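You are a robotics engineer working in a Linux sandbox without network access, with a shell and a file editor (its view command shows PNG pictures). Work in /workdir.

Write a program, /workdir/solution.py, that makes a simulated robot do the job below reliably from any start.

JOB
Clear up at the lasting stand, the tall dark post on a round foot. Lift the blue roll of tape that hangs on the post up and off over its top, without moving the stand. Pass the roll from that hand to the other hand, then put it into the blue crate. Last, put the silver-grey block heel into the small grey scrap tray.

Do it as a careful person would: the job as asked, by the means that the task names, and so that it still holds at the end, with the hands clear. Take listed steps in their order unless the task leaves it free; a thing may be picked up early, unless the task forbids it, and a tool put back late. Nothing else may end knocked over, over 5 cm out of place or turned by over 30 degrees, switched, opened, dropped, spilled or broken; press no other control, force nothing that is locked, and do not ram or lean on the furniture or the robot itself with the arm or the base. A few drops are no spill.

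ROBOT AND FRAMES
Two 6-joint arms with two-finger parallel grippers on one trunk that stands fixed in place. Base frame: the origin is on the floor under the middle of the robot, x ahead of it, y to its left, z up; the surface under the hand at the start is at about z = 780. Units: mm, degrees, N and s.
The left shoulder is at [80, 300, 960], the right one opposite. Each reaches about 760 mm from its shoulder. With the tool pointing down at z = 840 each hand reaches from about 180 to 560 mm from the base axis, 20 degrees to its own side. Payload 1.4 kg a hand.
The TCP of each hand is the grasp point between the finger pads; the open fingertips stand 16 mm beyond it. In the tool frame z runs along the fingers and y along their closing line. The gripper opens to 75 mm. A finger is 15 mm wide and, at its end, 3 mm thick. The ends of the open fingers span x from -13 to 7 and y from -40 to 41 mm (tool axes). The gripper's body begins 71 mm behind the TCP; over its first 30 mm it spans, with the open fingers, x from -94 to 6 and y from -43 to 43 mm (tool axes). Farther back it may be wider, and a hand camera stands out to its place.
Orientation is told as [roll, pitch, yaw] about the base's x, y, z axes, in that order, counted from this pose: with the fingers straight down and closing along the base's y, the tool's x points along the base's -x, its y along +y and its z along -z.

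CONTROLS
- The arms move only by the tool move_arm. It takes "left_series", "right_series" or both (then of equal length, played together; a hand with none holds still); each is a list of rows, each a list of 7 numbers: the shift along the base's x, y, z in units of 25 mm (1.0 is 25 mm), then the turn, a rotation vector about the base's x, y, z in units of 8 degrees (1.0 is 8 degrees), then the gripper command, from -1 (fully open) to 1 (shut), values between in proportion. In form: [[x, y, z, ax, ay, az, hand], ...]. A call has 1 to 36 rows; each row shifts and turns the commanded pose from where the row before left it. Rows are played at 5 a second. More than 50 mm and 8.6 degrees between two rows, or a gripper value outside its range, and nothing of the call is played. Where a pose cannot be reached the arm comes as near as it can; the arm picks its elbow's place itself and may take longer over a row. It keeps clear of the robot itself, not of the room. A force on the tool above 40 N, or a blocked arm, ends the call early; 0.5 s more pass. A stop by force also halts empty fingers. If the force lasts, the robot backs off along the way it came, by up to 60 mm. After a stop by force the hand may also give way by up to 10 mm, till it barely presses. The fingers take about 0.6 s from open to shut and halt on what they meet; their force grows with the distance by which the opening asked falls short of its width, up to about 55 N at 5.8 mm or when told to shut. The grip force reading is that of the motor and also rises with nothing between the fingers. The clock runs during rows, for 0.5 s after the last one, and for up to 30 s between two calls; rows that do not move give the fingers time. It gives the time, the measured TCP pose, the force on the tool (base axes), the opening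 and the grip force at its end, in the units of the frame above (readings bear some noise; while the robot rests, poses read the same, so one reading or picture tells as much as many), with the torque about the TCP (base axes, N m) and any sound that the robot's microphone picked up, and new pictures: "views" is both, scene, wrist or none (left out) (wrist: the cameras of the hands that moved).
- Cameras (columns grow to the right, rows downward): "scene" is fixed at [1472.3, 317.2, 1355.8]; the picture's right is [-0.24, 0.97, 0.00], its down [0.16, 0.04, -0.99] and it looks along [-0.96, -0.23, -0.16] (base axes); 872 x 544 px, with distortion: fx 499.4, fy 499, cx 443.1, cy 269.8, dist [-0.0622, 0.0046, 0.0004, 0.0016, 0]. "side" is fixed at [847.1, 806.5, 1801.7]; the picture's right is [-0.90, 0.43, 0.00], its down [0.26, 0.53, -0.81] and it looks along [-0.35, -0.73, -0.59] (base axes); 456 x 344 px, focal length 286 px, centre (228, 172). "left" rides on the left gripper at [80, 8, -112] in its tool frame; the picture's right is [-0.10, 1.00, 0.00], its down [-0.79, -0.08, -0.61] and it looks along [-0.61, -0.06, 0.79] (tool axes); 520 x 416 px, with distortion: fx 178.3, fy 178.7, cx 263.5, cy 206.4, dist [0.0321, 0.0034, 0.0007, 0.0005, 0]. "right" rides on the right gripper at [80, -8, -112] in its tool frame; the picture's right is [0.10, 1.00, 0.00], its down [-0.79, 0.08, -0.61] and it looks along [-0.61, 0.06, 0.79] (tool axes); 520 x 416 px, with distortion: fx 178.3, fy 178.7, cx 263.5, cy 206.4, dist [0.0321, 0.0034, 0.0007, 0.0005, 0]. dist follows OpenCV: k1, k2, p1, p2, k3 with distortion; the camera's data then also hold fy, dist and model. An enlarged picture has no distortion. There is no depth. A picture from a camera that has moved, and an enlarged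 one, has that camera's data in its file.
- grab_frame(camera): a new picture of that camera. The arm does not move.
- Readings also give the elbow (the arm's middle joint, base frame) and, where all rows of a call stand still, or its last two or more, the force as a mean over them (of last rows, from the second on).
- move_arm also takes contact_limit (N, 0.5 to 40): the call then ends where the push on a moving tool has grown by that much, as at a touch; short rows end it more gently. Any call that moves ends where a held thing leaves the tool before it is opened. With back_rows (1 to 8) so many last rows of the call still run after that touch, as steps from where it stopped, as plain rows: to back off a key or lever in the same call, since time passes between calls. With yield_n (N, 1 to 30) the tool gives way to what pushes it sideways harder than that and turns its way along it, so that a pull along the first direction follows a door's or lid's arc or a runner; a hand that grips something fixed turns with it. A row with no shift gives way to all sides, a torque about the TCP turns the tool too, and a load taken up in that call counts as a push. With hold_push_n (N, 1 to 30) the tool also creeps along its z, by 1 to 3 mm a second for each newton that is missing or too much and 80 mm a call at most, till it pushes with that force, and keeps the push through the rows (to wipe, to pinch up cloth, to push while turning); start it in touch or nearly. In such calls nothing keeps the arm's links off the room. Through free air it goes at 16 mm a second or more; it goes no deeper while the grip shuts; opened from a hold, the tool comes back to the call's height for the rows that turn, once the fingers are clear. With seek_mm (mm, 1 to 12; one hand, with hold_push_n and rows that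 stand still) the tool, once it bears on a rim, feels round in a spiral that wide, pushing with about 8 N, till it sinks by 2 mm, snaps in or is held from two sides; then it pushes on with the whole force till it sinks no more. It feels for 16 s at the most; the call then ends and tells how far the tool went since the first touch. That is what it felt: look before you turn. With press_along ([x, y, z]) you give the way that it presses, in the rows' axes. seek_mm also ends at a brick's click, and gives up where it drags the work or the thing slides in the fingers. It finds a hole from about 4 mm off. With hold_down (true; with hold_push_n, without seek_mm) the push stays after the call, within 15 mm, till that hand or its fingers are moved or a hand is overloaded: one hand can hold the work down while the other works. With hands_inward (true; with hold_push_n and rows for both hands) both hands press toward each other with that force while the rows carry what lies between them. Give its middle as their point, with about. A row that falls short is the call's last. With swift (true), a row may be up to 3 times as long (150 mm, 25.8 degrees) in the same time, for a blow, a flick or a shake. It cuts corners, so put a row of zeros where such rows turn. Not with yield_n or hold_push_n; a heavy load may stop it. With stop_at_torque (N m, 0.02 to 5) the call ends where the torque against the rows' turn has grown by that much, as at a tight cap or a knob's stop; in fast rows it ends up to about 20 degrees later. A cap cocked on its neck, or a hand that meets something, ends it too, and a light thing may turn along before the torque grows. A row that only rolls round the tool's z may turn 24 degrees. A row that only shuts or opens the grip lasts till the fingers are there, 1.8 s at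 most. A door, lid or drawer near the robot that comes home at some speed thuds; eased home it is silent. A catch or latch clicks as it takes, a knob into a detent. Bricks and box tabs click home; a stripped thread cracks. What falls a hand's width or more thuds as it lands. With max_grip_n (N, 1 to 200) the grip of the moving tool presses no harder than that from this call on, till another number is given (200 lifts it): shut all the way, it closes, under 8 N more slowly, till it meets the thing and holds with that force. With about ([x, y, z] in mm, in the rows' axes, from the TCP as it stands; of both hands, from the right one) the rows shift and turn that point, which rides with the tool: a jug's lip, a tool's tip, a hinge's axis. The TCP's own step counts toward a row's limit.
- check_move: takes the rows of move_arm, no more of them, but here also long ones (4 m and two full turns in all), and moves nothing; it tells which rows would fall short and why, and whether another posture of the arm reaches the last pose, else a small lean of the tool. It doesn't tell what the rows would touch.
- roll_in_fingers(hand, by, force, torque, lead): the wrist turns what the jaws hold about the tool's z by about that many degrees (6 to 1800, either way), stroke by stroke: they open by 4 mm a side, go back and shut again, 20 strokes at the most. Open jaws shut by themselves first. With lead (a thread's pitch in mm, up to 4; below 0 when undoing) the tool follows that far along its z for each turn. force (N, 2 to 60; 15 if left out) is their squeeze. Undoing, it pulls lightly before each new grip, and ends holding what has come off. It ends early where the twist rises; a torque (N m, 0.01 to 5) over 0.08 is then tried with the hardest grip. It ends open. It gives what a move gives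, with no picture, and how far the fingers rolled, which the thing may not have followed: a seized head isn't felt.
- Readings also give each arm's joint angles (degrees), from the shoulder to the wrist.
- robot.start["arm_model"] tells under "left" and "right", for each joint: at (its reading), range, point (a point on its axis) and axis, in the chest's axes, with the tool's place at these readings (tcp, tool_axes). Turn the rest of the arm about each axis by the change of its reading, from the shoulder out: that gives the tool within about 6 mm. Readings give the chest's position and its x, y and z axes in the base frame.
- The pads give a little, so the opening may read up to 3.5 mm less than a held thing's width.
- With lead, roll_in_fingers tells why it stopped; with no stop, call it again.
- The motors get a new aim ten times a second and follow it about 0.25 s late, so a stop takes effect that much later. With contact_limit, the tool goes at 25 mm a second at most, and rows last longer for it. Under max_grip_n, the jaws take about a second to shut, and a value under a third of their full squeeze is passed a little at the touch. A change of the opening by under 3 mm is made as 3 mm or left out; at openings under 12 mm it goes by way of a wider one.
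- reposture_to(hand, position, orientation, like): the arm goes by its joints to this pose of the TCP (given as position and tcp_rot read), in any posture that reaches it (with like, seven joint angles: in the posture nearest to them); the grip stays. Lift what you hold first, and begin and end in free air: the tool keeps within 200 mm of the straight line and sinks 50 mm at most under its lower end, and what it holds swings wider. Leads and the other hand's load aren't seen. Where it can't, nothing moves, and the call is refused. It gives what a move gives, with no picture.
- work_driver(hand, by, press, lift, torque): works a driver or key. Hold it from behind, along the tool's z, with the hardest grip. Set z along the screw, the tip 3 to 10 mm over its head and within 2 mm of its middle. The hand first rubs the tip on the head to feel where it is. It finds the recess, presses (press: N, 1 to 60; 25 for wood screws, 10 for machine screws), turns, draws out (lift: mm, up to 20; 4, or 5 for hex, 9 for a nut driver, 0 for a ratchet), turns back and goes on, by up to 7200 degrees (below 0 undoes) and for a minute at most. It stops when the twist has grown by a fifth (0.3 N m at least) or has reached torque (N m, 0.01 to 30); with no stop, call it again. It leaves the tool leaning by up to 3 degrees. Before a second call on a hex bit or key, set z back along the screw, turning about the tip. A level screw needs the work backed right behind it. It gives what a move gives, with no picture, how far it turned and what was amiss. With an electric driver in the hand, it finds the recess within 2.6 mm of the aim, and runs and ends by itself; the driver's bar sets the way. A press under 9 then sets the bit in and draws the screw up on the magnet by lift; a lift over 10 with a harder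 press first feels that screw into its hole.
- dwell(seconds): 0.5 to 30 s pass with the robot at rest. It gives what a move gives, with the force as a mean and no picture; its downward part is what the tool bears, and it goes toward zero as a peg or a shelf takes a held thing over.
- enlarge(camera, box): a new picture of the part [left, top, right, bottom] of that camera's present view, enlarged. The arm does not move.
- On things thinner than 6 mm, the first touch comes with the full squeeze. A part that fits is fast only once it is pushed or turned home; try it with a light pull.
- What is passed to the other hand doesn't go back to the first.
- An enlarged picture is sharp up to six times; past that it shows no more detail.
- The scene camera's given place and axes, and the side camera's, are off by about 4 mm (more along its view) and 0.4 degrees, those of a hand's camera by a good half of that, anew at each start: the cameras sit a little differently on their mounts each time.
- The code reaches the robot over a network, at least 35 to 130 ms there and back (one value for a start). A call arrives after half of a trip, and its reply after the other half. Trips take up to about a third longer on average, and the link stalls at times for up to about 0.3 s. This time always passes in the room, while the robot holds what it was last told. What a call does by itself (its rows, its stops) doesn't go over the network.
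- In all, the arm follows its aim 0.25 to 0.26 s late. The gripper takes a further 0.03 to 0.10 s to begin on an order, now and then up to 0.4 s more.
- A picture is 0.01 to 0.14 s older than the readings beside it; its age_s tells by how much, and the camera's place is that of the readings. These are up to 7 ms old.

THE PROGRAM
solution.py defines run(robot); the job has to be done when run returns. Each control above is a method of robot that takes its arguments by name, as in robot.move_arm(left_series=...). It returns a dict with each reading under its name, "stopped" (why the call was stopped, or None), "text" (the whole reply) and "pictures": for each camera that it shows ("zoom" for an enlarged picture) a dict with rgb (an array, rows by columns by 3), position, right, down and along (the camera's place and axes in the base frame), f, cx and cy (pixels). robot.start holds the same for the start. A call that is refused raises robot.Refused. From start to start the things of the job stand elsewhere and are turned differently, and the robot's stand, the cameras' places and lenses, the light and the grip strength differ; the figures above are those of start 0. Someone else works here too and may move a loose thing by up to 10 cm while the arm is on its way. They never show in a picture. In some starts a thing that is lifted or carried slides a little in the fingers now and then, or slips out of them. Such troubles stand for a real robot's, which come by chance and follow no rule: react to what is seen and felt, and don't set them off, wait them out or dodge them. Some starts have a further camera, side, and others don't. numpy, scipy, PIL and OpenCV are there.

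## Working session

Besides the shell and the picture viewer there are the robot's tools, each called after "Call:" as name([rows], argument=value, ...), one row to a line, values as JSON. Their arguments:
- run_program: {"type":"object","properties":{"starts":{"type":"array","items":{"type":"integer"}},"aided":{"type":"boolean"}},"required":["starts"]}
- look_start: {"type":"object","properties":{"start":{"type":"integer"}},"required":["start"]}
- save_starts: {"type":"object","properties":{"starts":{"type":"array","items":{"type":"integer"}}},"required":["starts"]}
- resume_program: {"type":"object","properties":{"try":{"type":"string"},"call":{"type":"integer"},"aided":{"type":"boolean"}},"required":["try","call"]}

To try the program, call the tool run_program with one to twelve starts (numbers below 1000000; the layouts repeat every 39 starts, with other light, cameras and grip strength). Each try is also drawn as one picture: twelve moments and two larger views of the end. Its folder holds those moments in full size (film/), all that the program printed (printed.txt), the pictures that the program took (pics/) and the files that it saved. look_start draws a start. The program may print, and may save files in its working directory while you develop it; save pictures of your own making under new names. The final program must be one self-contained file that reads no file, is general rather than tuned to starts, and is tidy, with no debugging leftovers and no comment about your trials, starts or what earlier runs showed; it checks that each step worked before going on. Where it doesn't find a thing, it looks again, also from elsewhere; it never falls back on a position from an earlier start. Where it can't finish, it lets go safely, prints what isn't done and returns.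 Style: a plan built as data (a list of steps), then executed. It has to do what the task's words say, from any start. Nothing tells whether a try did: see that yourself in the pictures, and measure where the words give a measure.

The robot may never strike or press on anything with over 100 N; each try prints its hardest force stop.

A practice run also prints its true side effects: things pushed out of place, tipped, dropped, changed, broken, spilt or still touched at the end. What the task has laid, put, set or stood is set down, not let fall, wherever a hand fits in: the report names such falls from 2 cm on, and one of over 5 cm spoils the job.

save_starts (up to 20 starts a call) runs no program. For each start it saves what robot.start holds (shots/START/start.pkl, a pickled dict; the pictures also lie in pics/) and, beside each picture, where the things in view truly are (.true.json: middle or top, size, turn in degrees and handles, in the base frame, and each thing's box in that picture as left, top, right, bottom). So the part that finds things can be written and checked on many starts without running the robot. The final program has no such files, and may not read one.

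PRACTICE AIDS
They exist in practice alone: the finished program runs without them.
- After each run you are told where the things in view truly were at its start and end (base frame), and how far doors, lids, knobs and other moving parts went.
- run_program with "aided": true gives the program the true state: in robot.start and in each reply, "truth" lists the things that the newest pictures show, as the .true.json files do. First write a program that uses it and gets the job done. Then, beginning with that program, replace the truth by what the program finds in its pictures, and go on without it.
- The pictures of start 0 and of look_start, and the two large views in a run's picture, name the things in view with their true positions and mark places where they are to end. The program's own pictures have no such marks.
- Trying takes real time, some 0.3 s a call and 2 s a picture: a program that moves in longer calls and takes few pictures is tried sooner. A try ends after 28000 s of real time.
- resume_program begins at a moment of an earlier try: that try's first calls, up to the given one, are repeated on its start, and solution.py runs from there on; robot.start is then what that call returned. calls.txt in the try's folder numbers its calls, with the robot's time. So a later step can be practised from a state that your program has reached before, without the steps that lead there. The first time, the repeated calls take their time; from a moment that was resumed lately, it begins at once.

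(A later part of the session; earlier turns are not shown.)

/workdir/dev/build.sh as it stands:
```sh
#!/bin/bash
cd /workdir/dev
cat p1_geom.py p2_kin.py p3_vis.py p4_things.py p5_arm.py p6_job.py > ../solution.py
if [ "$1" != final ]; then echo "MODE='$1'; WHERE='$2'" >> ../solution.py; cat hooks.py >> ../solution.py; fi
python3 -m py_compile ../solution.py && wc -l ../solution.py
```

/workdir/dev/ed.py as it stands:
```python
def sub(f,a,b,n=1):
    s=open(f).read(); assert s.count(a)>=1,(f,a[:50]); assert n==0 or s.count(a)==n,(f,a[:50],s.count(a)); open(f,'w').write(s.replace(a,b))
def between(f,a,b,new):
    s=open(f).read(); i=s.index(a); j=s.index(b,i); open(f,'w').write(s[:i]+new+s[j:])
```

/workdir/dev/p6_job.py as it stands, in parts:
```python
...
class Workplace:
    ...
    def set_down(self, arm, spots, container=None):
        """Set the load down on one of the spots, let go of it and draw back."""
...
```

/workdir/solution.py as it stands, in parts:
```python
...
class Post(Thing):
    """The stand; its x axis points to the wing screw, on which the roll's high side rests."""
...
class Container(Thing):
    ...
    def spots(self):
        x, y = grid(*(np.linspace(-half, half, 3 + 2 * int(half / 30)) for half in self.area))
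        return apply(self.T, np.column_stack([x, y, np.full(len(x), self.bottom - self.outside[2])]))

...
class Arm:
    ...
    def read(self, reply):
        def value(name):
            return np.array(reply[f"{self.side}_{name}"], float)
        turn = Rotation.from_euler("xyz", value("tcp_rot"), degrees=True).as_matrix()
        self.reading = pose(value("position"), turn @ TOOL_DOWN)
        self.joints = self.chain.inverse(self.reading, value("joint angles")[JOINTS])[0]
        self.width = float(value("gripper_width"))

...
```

Call:
run_program(starts=[507,511,513,514,515,516])

```text
start 507: the program ran to its end; ended at 409 s after 231 calls; force stops 0; side effects: none; picture: runs/028_start507/film.png
truly, at the start (base frame, mm): masking tape middle [563.0, -241.0, 1235.0], turned -92.0 degrees; last crate middle [640.0, 350.0, 865.0], turned 0.0 degrees; block heel middle [543.0, -136.0, 816.0], turned -32.0 degrees; scrap tray middle [461.0, 57.0, 800.0], turned -129.0 degrees; lasting stand middle [561.0, -245.0, 1015.0], turned -90.0 degrees; insole board offcut middle [450.0, 66.0, 785.0], turned -48.0 degrees; sponge middle [600.0, -510.0, 796.0]; insole board offcut middle [498.0, 77.0, 785.0], turned -81.0 degrees; insole board offcut middle [448.0, 16.0, 785.0], turned -63.0 degrees; cement brush middle [460.0, -610.0, 788.0], turned 86.0 degrees; cement pot middle [590.0, -630.0, 808.0], turned -90.0 degrees; stand wing screw middle [586.0, -215.0, 1235.0], turned to 0.4 degrees (shut 0.0, open 180.0); staple carton flap middle [499.0, 645.0, 782.0], turned to 86.0 degrees (shut 0.0, open 88.0); stand pin middle [561.0, -245.0, 1268.0], turned to 0.5 degrees (shut 0.0, open 360.0)
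truly, at the end (base frame, mm): masking tape middle [679.0, 351.0, 796.0], turned 30.0 degrees; last crate middle [640.0, 350.0, 865.0], turned 0.0 degrees; block heel middle [465.0, 63.0, 812.0], turned -20.0 degrees; scrap tray middle [461.0, 61.0, 800.0], turned -130.0 degrees; lasting stand middle [561.0, -245.0, 1015.0], turned -90.0 degrees; insole board offcut middle [450.0, 70.0, 785.0], turned -48.0 degrees; insole board offcut middle [498.0, 80.0, 785.0], turned -81.0 degrees; stand pin middle [561.0, -245.0, 1268.0], turned to 0.5 degrees (shut 0.0, open 360.0); stand wing screw middle [586.0, -215.0, 1235.0], turned to 0.4 degrees (shut 0.0, open 180.0); insole board offcut middle [447.0, 20.0, 785.0], turned -63.0 degrees; sponge middle [600.0, -510.0, 796.0]; cement brush middle [460.0, -610.0, 788.0], turned 86.0 degrees
truly, parts that move: stand wing screw turns from 0 (shut) to 180 (open) degrees: 0.4 at the start, 0.4 to 0.4 on the way, 0.4 at the end; staple carton flap turns from 0 (shut) to 88 (open) degrees: 86 at the start, 86 to 86 on the way, 86 at the end; stand pin turns from 0 (shut) to 360 (open) degrees: 0.5 at the start, 0.5 to 0.5 on the way, 0.5 at the end; magazine cover slides from 0 (shut) to 105 (open) mm: 0 at the start, 0 to 0 on the way, 0 at the end; safety foot slides from 0 (shut) to 5 (open) mm: -0 at the start, -0 to -0 on the way, -0 at the end
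put the heel into the tray: (laid on its side)
Done: the roll is in the crate and the heel in the tray.

start 511: the program ran to its end; ended at 410 s after 231 calls; force stops 0; side effects: none; picture: runs/028_start511/film.png
truly, at the start (base frame, mm): masking tape middle [513.0, -341.0, 1235.0], turned -92.0 degrees; last crate middle [590.0, 250.0, 865.0], turned 0.0 degrees; block heel middle [493.0, -236.0, 816.0], turned -32.0 degrees; scrap tray middle [435.0, -69.0, 800.0], turned -135.0 degrees; lasting stand middle [511.0, -345.0, 1015.0], turned -90.0 degrees; insole board offcut middle [418.0, -109.0, 785.0], turned -68.0 degrees; staple carton flap middle [449.0, 545.0, 782.0], turned to 86.0 degrees (shut 0.0, open 88.0); insole board offcut middle [425.0, -59.0, 785.0], turned -53.0 degrees; staple carton middle [505.0, 581.0, 791.0], turned -147.0 degrees; insole board offcut middle [474.0, -52.0, 785.0], turned -86.0 degrees; magazine cover middle [495.0, 623.0, 799.0], slid to 0.0 (shut 0.0, open 105.0); air coupler middle [392.0, 671.0, 800.0], turned 99.0 degrees; safety foot middle [612.0, 672.0, 796.0], slid to -0.0 (shut 0.0, open 5.0); stapler trigger middle [536.0, 693.0, 800.0], turned to -0.0 degrees (shut 0.0, open 24.0); sponge middle [550.0, -610.0, 796.0]; two-strap shoe last middle [720.0, 650.0, 832.0], turned 77.0 degrees
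truly, at the end (base frame, mm): masking tape middle [619.0, 219.0, 796.0], turned 31.0 degrees; last crate middle [590.0, 250.0, 865.0], turned 0.0 degrees; block heel middle [437.0, -73.0, 811.0], turned -37.0 degrees; scrap tray middle [431.0, -72.0, 800.0], turned -135.0 degrees; lasting stand middle [511.0, -345.0, 1015.0], turned -90.0 degrees; stand wing screw middle [536.0, -315.0, 1235.0], turned to 0.4 degrees (shut 0.0, open 180.0); insole board offcut middle [415.0, -112.0, 785.0], turned -68.0 degrees; stand pin middle [511.0, -345.0, 1268.0], turned to 0.5 degrees (shut 0.0, open 360.0); insole board offcut middle [420.0, -63.0, 785.0], turned -53.0 degrees; staple carton flap middle [449.0, 545.0, 782.0], turned to 86.0 degrees (shut 0.0, open 88.0); insole board offcut middle [471.0, -55.0, 785.0], turned -86.0 degrees; staple strip middle [498.0, 567.0, 784.0], turned -147.0 degrees; staple strip middle [486.0, 580.0, 784.0], turned -147.0 degrees; staple carton middle [505.0, 581.0, 791.0], turned -147.0 degrees; magazine cover middle [495.0, 623.0, 799.0], slid to 0.0 (shut 0.0, open 105.0); air coupler middle [392.0, 671.0, 800.0], turned 99.0 degrees
truly, parts that move: staple carton flap turns from 0 (shut) to 88 (open) degrees: 86 at the start, 86 to 86 on the way, 86 at the end; magazine cover slides from 0 (shut) to 105 (open) mm: 0 at the start, 0 to 0 on the way, 0 at the end; safety foot slides from 0 (shut) to 5 (open) mm: -0 at the start, -0 to -0 on the way, -0 at the end; stapler trigger turns from 0 (shut) to 24 (open) degrees: -0 at the start, -0 to -0 on the way, -0 at the end; stand wing screw turns from 0 (shut) to 180 (open) degrees: 0.4 at the start, 0.4 to 0.4 on the way, 0.4 at the end; stand pin turns from 0 (shut) to 360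 (open) degrees: 0.5 at the start, 0.5 to 0.5 on the way, 0.5 at the end
put the heel into the tray: (laid on its side)
Done: the roll is in the crate and the heel in the tray.

start 513: the program ran to its end; ended at 469 s after 245 calls; force stops 0; side effects: none; picture: runs/028_start513/film.png
truly, at the start (base frame, mm): masking tape middle [513.0, -441.0, 1235.0], turned -92.0 degrees; last crate middle [590.0, 150.0, 865.0], turned 0.0 degrees; block heel middle [493.0, -336.0, 816.0], turned -32.0 degrees; scrap tray middle [475.0, -172.0, 800.0], turned -128.0 degrees; staple carton flap middle [449.0, 445.0, 782.0], turned to 86.0 degrees (shut 0.0, open 88.0); insole board offcut middle [463.0, -214.0, 785.0], turned -61.0 degrees; staple strip middle [486.0, 480.0, 784.0], turned -147.0 degrees; staple strip middle [498.0, 467.0, 784.0], turned -147.0 degrees; staple carton middle [505.0, 481.0, 791.0], turned -147.0 degrees; insole board offcut middle [464.0, -163.0, 785.0], turned -46.0 degrees; magazine cover middle [495.0, 523.0, 799.0], slid to 0.0 (shut 0.0, open 105.0); lasting stand middle [511.0, -445.0, 1015.0], turned -90.0 degrees; air coupler middle [392.0, 571.0, 800.0], turned 99.0 degrees; insole board offcut middle [512.0, -151.0, 785.0], turned -79.0 degrees; stapler trigger middle [536.0, 593.0, 800.0], turned to -0.0 degrees (shut 0.0, open 24.0); air stapler middle [507.0, 594.0, 801.0], turned 99.0 degrees
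truly, at the end (base frame, mm): masking tape middle [630.0, 153.0, 796.0], turned 55.0 degrees; last crate middle [590.0, 150.0, 865.0], turned 0.0 degrees; block heel middle [480.0, -173.0, 812.0], turned -51.0 degrees; scrap tray middle [475.0, -172.0, 800.0], turned -128.0 degrees; insole board offcut middle [463.0, -214.0, 785.0], turned -61.0 degrees; lasting stand middle [511.0, -445.0, 1015.0], turned -90.0 degrees; insole board offcut middle [465.0, -164.0, 785.0], turned -46.0 degrees; staple carton flap middle [449.0, 445.0, 782.0], turned to 86.0 degrees (shut 0.0, open 88.0); stand wing screw middle [536.0, -415.0, 1235.0], turned to 0.4 degrees (shut 0.0, open 180.0); insole board offcut middle [514.0, -149.0, 785.0], turned -73.0 degrees; staple carton middle [505.0, 481.0, 791.0], turned -147.0 degrees; stand pin middle [511.0, -445.0, 1268.0], turned to 0.5 degrees (shut 0.0, open 360.0); air coupler middle [392.0, 571.0, 800.0], turned 99.0 degrees; magazine cover middle [495.0, 523.0, 799.0], slid to 0.0 (shut 0.0, open 105.0); stapler trigger middle [536.0, 593.0, 800.0], turned to -0.0 degrees (shut 0.0, open 24.0); air stapler middle [507.0, 594.0, 801.0], turned 99.0 degrees
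truly, parts that move: staple carton flap turns from 0 (shut) to 88 (open) degrees: 86 at the start, 86 to 86 on the way, 86 at the end; magazine cover slides from 0 (shut) to 105 (open) mm: 0 at the start, 0 to 0 on the way, 0 at the end; stapler trigger turns from 0 (shut) to 24 (open) degrees: -0 at the start, -0 to -0 on the way, -0 at the end; stand wing screw turns from 0 (shut) to 180 (open) degrees: 0.4 at the start, 0.4 to 0.4 on the way, 0.4 at the end; stand pin turns from 0 (shut) to 360 (open) degrees: 0.5 at the start, 0.5 to 0.5 on the way, 0.5 at the end; safety foot slides from 0 (shut) to 5 (open) mm: -0 at the start, -0 to -0 on the way, -0 at the end
put the heel into the tray: the heel isn't where it was
put the heel into the tray: (laid on its side)
Done: the roll is in the crate and the heel in the tray.

start 514: the program ran to its end; ended at 423 s after 233 calls; force stops 0; side effects: none; picture: runs/028_start514/film.png
truly, at the start (base frame, mm): masking tape middle [513.0, -341.0, 1235.0], turned -92.0 degrees; last crate middle [590.0, 250.0, 865.0], turned 0.0 degrees; block heel middle [493.0, -236.0, 816.0], turned -32.0 degrees; scrap tray middle [408.0, -49.0, 800.0], turned 70.0 degrees; lasting stand middle [511.0, -345.0, 1015.0], turned -90.0 degrees; insole board offcut middle [380.0, -81.0, 785.0], turned 119.0 degrees; staple carton flap middle [449.0, 545.0, 782.0], turned to 86.0 degrees (shut 0.0, open 88.0); insole board offcut middle [421.0, -54.0, 785.0], turned 152.0 degrees; staple carton middle [505.0, 581.0, 791.0], turned -147.0 degrees; insole board offcut middle [407.0, -6.0, 785.0], turned 137.0 degrees; magazine cover middle [495.0, 623.0, 799.0], slid to 0.0 (shut 0.0, open 105.0);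 air coupler middle [392.0, 671.0, 800.0], turned 99.0 degrees; safety foot middle [612.0, 672.0, 796.0], slid to -0.0 (shut 0.0, open 5.0); sponge middle [550.0, -610.0, 796.0]; stapler trigger middle [536.0, 693.0, 800.0], turned to -0.0 degrees (shut 0.0, open 24.0); two-strap shoe last middle [720.0, 650.0, 832.0], turned 77.0 degrees
truly, at the end (base frame, mm): masking tape middle [618.0, 267.0, 796.0], turned 40.0 degrees; last crate middle [590.0, 250.0, 865.0], turned 0.0 degrees; block heel middle [401.0, -52.0, 812.0], turned -27.0 degrees; scrap tray middle [403.0, -55.0, 800.0], turned 70.0 degrees; lasting stand middle [511.0, -345.0, 1015.0], turned -90.0 degrees; stand wing screw middle [536.0, -315.0, 1235.0], turned to 0.4 degrees (shut 0.0, open 180.0); stand pin middle [511.0, -345.0, 1268.0], turned to 0.5 degrees (shut 0.0, open 360.0); insole board offcut middle [374.0, -86.0, 785.0], turned 119.0 degrees; insole board offcut middle [417.0, -61.0, 785.0], turned 151.0 degrees; staple carton flap middle [449.0, 545.0, 782.0], turned to 86.0 degrees (shut 0.0, open 88.0); insole board offcut middle [402.0, -11.0, 785.0], turned 137.0 degrees; staple strip middle [498.0, 567.0, 784.0], turned -147.0 degrees; staple strip middle [486.0, 580.0, 784.0], turned -147.0 degrees; staple carton middle [505.0, 581.0, 791.0], turned -147.0 degrees; magazine cover middle [495.0, 623.0, 799.0], slid to 0.0 (shut 0.0, open 105.0); air coupler middle [392.0, 671.0, 800.0], turned 99.0 degrees
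truly, parts that move: staple carton flap turns from 0 (shut) to 88 (open) degrees: 86 at the start, 86 to 86 on the way, 86 at the end; magazine cover slides from 0 (shut) to 105 (open) mm: 0 at the start, 0 to 0 on the way, 0 at the end; safety foot slides from 0 (shut) to 5 (open) mm: -0 at the start, -0 to -0 on the way, -0 at the end; stapler trigger turns from 0 (shut) to 24 (open) degrees: -0 at the start, -0 to -0 on the way, -0 at the end; stand wing screw turns from 0 (shut) to 180 (open) degrees: 0.4 at the start, 0.4 to 0.4 on the way, 0.4 at the end; stand pin turns from 0 (shut) to 360 (open) degrees: 0.5 at the start, 0.5 to 0.5 on the way, 0.5 at the end
put the heel into the tray: (laid on its side)
Done: the roll is in the crate and the heel in the tray.

start 515: the program ran to its end; ended at 602 s after 298 calls; force stops 0; side effects: none; picture: runs/028_start515/film.png
truly, at the start (base frame, mm): masking tape middle [513.0, -341.0, 1235.0], turned -92.0 degrees; last crate middle [590.0, 250.0, 865.0], turned 0.0 degrees; block heel middle [493.0, -236.0, 816.0], turned -32.0 degrees; scrap tray middle [523.0, -7.0, 800.0], turned 83.0 degrees; lasting stand middle [511.0, -345.0, 1015.0], turned -90.0 degrees; insole board offcut middle [512.0, 35.0, 785.0], turned 150.0 degrees; staple carton middle [505.0, 581.0, 791.0], turned -147.0 degrees; insole board offcut middle [537.0, -9.0, 785.0], turned 165.0 degrees; insole board offcut middle [503.0, -44.0, 785.0], turned 132.0 degrees; magazine cover middle [495.0, 623.0, 799.0], slid to 0.0 (shut 0.0, open 105.0); sponge middle [550.0, -610.0, 796.0]; two-strap shoe last middle [720.0, 650.0, 832.0], turned 77.0 degrees; stand wing screw middle [536.0, -315.0, 1235.0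], turned to 0.4 degrees (shut 0.0, open 180.0); air stapler middle [507.0, 694.0, 801.0], turned 99.0 degrees; stand pin middle [511.0, -345.0, 1268.0], turned to 0.5 degrees (shut 0.0, open 360.0); cement brush middle [410.0, -710.0, 788.0], turned 86.0 degrees
truly, at the end (base frame, mm): masking tape middle [618.0, 259.0, 796.0], turned 2.0 degrees; last crate middle [590.0, 250.0, 865.0], turned 0.0 degrees; block heel middle [523.0, -4.0, 812.0], turned 0.0 degrees; scrap tray middle [523.0, -7.0, 800.0], turned 83.0 degrees; lasting stand middle [511.0, -345.0, 1015.0], turned -90.0 degrees; stand wing screw middle [536.0, -315.0, 1235.0], turned to 0.4 degrees (shut 0.0, open 180.0); stand pin middle [511.0, -345.0, 1268.0], turned to 0.5 degrees (shut 0.0, open 360.0); staple carton flap middle [449.0, 545.0, 782.0], turned to 86.0 degrees (shut 0.0, open 88.0); insole board offcut middle [503.0, -44.0, 785.0], turned 132.0 degrees; insole board offcut middle [512.0, 35.0, 785.0], turned 150.0 degrees; staple strip middle [498.0, 567.0, 784.0], turned -147.0 degrees; staple strip middle [486.0, 580.0, 784.0], turned -147.0 degrees; staple carton middle [505.0, 581.0, 791.0], turned -147.0 degrees; magazine cover middle [495.0, 623.0, 799.0], slid to 0.0 (shut 0.0, open 105.0); insole board offcut middle [537.0, -9.0, 785.0], turned 165.0 degrees; air coupler middle [392.0, 671.0, 800.0], turned 99.0 degrees
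truly, parts that move: magazine cover slides from 0 (shut) to 105 (open) mm: 0 at the start, 0 to 0 on the way, 0 at the end; stand wing screw turns from 0 (shut) to 180 (open) degrees: 0.4 at the start, 0.4 to 0.4 on the way, 0.4 at the end; stand pin turns from 0 (shut) to 360 (open) degrees: 0.5 at the start, 0.5 to 0.5 on the way, 0.5 at the end; staple carton flap turns from 0 (shut) to 88 (open) degrees: 86 at the start, 86 to 86 on the way, 86 at the end
put the heel into the tray: (laid on its side)
Done: the roll is in the crate and the heel in the tray.

start 516: the program ran to its end; ended at 439 s after 254 calls; force stops 0; side effects: none; picture: runs/028_start516/film.png
truly, at the start (base frame, mm): masking tape middle [563.0, -241.0, 1235.0], turned -92.0 degrees; last crate middle [640.0, 350.0, 865.0], turned 0.0 degrees; block heel middle [543.0, -136.0, 816.0], turned -32.0 degrees; scrap tray middle [501.0, 83.0, 800.0], turned -155.0 degrees; lasting stand middle [561.0, -245.0, 1015.0], turned -90.0 degrees; insole board offcut middle [495.0, 96.0, 785.0], turned -73.0 degrees; sponge middle [600.0, -510.0, 796.0]; insole board offcut middle [471.0, 52.0, 785.0], turned -88.0 degrees; cement brush middle [460.0, -610.0, 788.0], turned 86.0 degrees; cement pot middle [590.0, -630.0, 808.0], turned -90.0 degrees; stand wing screw middle [586.0, -215.0, 1235.0], turned to 0.4 degrees (shut 0.0, open 180.0); staple carton flap middle [499.0, 645.0, 782.0], turned to 86.0 degrees (shut 0.0, open 88.0); stand pin middle [561.0, -245.0, 1268.0], turned to 0.5 degrees (shut 0.0, open 360.0)
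truly, at the end (base frame, mm): masking tape middle [671.0, 326.0, 796.0], turned 3.0 degrees; last crate middle [640.0, 350.0, 865.0], turned 0.0 degrees; block heel middle [491.0, 82.0, 812.0], turned -89.0 degrees; scrap tray middle [501.0, 83.0, 800.0], turned -155.0 degrees; lasting stand middle [561.0, -245.0, 1015.0], turned -90.0 degrees; stand pin middle [561.0, -245.0, 1268.0], turned to 0.5 degrees (shut 0.0, open 360.0); stand wing screw middle [586.0, -215.0, 1235.0], turned to 0.4 degrees (shut 0.0, open 180.0); insole board offcut middle [495.0, 96.0, 785.0], turned -73.0 degrees; insole board offcut middle [471.0, 52.0, 785.0], turned -88.0 degrees; insole board offcut middle [543.0, 85.0, 785.0], turned -106.0 degrees; sponge middle [600.0, -510.0, 796.0]; cement brush middle [460.0, -610.0, 788.0], turned 86.0 degrees
truly, parts that move: stand wing screw turns from 0 (shut) to 180 (open) degrees: 0.4 at the start, 0.4 to 0.4 on the way, 0.4 at the end; staple carton flap turns from 0 (shut) to 88 (open) degrees: 86 at the start, 86 to 86 on the way, 86 at the end; stand pin turns from 0 (shut) to 360 (open) degrees: 0.5 at the start, 0.5 to 0.5 on the way, 0.5 at the end; magazine cover slides from 0 (shut) to 105 (open) mm: 0 at the start, 0 to 0 on the way, 0 at the end
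put the heel into the tray: (laid on its side)
put the heel into the tray: the heel has left the right hand
Done: the roll is in the crate and the heel in the tray.
```

```bash
cd /workdir/dev; ./build.sh final; awk 'length>120' ../solution.py; python3 -m pyflakes ../solution.py 2>&1 | head; python3 - <<'E'
import ast,re,collections
s=open('/workdir/solution.py').read(); t=ast.parse(s)
names=set()
for n in ast.walk(t):
    if isinstance(n,(ast.FunctionDef,ast.ClassDef)): names.add(n.name)
    if isinstance(n,ast.Name) and isinstance(n.ctx,ast.Store): names.add(n.id)
    if isinstance(n,ast.Attribute) and isinstance(n.ctx,ast.Store): names.add(n.attr)
    if isinstance(n,ast.alias): names.add(n.asname or n.name)
print([n for n in names if len(re.findall(r'\b'+re.escape(n)+r'\b',s))<2])
print(re.findall(r'open\(|pickle|truth|start \d|trial\b|debug|TODO',s))
E
sed -n 1,40p ../solution.py; diff old4/final.py ../solution.py
```

```text
1649 ../solution.py
python3.13: No module named pyflakes
[]
[]
"""Clear up at the lasting stand: roll off the post, hand to hand, into the crate; heel into the tray.

Lengths are in mm and angles in degrees, in the robot's base frame unless said otherwise.
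"""
from collections import namedtuple
from contextlib import suppress
from itertools import cycle, product

import cv2
import numpy as np
from scipy.ndimage import map_coordinates
from scipy.optimize import least_squares
from scipy.spatial import cKDTree
from scipy.spatial.transform import Rotation

# ---------------------------------------------------------------- geometry

X, Y, Z = np.eye(3)
TOOL_DOWN = np.diag([-1.0, 1.0, -1.0])


def norm(v):
    return np.linalg.norm(v, axis=-1)


def unit(v):
    v = np.asarray(v, float)
    return v / (norm(v)[..., None] + 1e-12)


def rot(vector):
    """Rotation matrices of rotation vectors."""
    vector = np.asarray(vector, float)
    return Rotation.from_rotvec(vector.reshape(-1, 3), degrees=True).as_matrix().reshape(*vector.shape, 3)


def rotvec(matrix):
    return Rotation.from_matrix(matrix).as_rotvec(degrees=True)


607a608,615
>     @property
>     def toppled(self):
>         return False
> 
>     def handiness(self, T, shoulder):
>         """Marks for poses that it may be left in, by how well it can be taken up from them."""
>         return 0.0
> 
718a727
>     TOPPLING = 0.8  # the cosine of a lean from which it doesn't come back by itself
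731a741,749
>     @property
>     def toppled(self):
>         return self.T[2, 2] < self.TOPPLING
> 
>     def handiness(self, T, shoulder):
>         """Upright is best; on its side, it can be stood up only by a hand that comes from its wide end."""
>         facing = (T[:, :3, 2] * heading(bearing(shoulder - place(T)))).sum(-1)
>         return np.where(T[:, 2, 2] < self.TOPPLING, -40 - 35 * np.arccos(facing.clip(-1, 1)), 0)
> 
732a751
>         """Upside down, it has to go onto its flat side before it can be brought upright."""
734c753
<         return [tilt_to(turn[:, 2]).T @ turn, turn]
---
>         return [tilt_to(turn[:, 2]).T @ turn if turn[2, 2] > -0.8 else turn @ rot(-80 * Y), turn]
790a810,812
>     def covers(self, points):
>         return (np.abs(apply(inv(self.T), points)[:, :2]) < np.array(self.outside[:2]) / 2 - 15).all(1)
> 
792,793c814
<         x, y, z = apply(inv(self.T), [place(thing.T)])[0]
<         return abs(x) < self.outside[0] / 2 - 15 and abs(y) < self.outside[1] / 2 - 15 and z < 75 - self.outside[2]
---
>         return self.covers([place(thing.T)])[0] and (inv(self.T) @ thing.T)[2, 3] < 75 - self.outside[2]
1228c1249,1250
<         return tools, marks, joints, -norm(spots[k.astype(int)] - spots.mean(0)) / 12
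---
>         bonus = thing.handiness(tools @ hold, arm.chain.base) - norm(spots[k.astype(int)] - spots.mean(0)) / 12
>         return tools, marks, joints, bonus
1231,1232c1253,1254
<         """Marks for grips on a thing, by the room where it lies and in the container that it is meant for."""
<         tools = thing.frame @ grips.poses
---
>         """Marks for grips on a thing, by the room where it lies and in its container, or once it is stood up."""
>         tools, hand = thing.frame @ grips.poses, hand_balls(grips.opening)
1234c1256
<                                  hand_balls(grips.opening), self.obstacles(arm, thing))
---
>                                  hand, self.obstacles(arm, thing))
1240a1263,1269
>         elif thing.toppled:
>             level, as_it_is = thing.rests()
>             up = (rot(0.15 * rotvec(as_it_is @ level.T)) @ level)[2]  # it falls the last bit by itself
>             heights = apply(inv(thing.T) @ tools, hand[:, :3]) @ up - hand[:, 3] - (thing.shape.grid @ up).min()
>             marks = np.minimum(marks, np.maximum(heights[:, hand[:, 2] < -30].min(1), 1))
>             if self.tray.holds(thing):  # the walls would hide it from a low camera
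>                 marks[unit(place(tools @ arm.mount) - place(tools))[:, 2] < 0.7] = -np.inf
1302a1332
>         self.patience = 5  # how often a toppled thing may yet be taken up to right it
1522a1553,1561
>     def stand_up(self, arm, thing):
>         """Get a toppled thing upright again, in as many turns on a free spot as that takes."""
>         while thing.toppled and self.patience:
>             self.patience -= 1
>             if not arm.load:
>                 self.pick_up(arm, thing)
>             self.put_aside(arm)
>             self.find(thing, arm)
> 
1528a1568
>         self.stand_up(arm, thing)
1541a1582,1585
>         if thing.toppled and self.patience:
>             raise Trouble(f"the {thing.name} has toppled in the {container.name}")
>         if thing.toppled:
>             print(f"The {thing.name} is in the {container.name}, but couldn't be stood upright.")
1553c1597,1602
<             self.set_down(arm, self.bench + np.column_stack([x, y, 0 * x]))
---
>             spots = self.bench + np.column_stack([x, y, 0 * x])
>             for container in (self.crate, self.tray):
>                 if container.known:
>                     spots = spots[~container.covers(spots)]
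>             on_foot = norm((spots - place(self.post.T))[:, :2]) < Post.FOOT_RADIUS - 35
>             self.set_down(arm, spots + np.outer(on_foot, (Post.FOOT_HEIGHT + 8) * Z))
1575c1624
< TRIES = 8
---
> TRIES = 12
```

```bash
cd /workdir/dev; cat > e11.py <<'E'
from ed import *
sub('p6_job.py','''            self.set_down(arm, spots + np.outer(on_foot, (Post.FOOT_HEIGHT + 8) * Z))
''','''            spots[on_foot, 2] += Post.FOOT_HEIGHT + 8  # a little high, so that the foot doesn't count as in the way
            self.set_down(arm, spots)
''')
E
python3 e11.py; OMP_NUM_THREADS=1 python3 g7.py 5 3; ./build.sh final; awk 'length>120' ../solution.py; mkdir -p old5; cp p*.py old5/; cp ../solution.py old5/final.py; md5sum ../solution.py
```

```text
0 ok 511 -445 [-32. 153.] k0 rel 108 g13/p29 put(side 1) g6/p47 put(up 0) g18/p39 put(up 0) 5s
1 ok 611 -395 [-48.  87.] k3 rel -41 g19/p47 put(side -102) g15/p47 put(up 0) g13/p47 put(up 0) 3s
2 ok 561 -245 [-86.  77.] k0 rel 162 g13/p29 put(side 78) g15/p39 put(up 0) g9/p39 put(up 0) 4s
1650 ../solution.py
9f1a0339ba1a2766212183b6868b2ec0  ../solution.py
```

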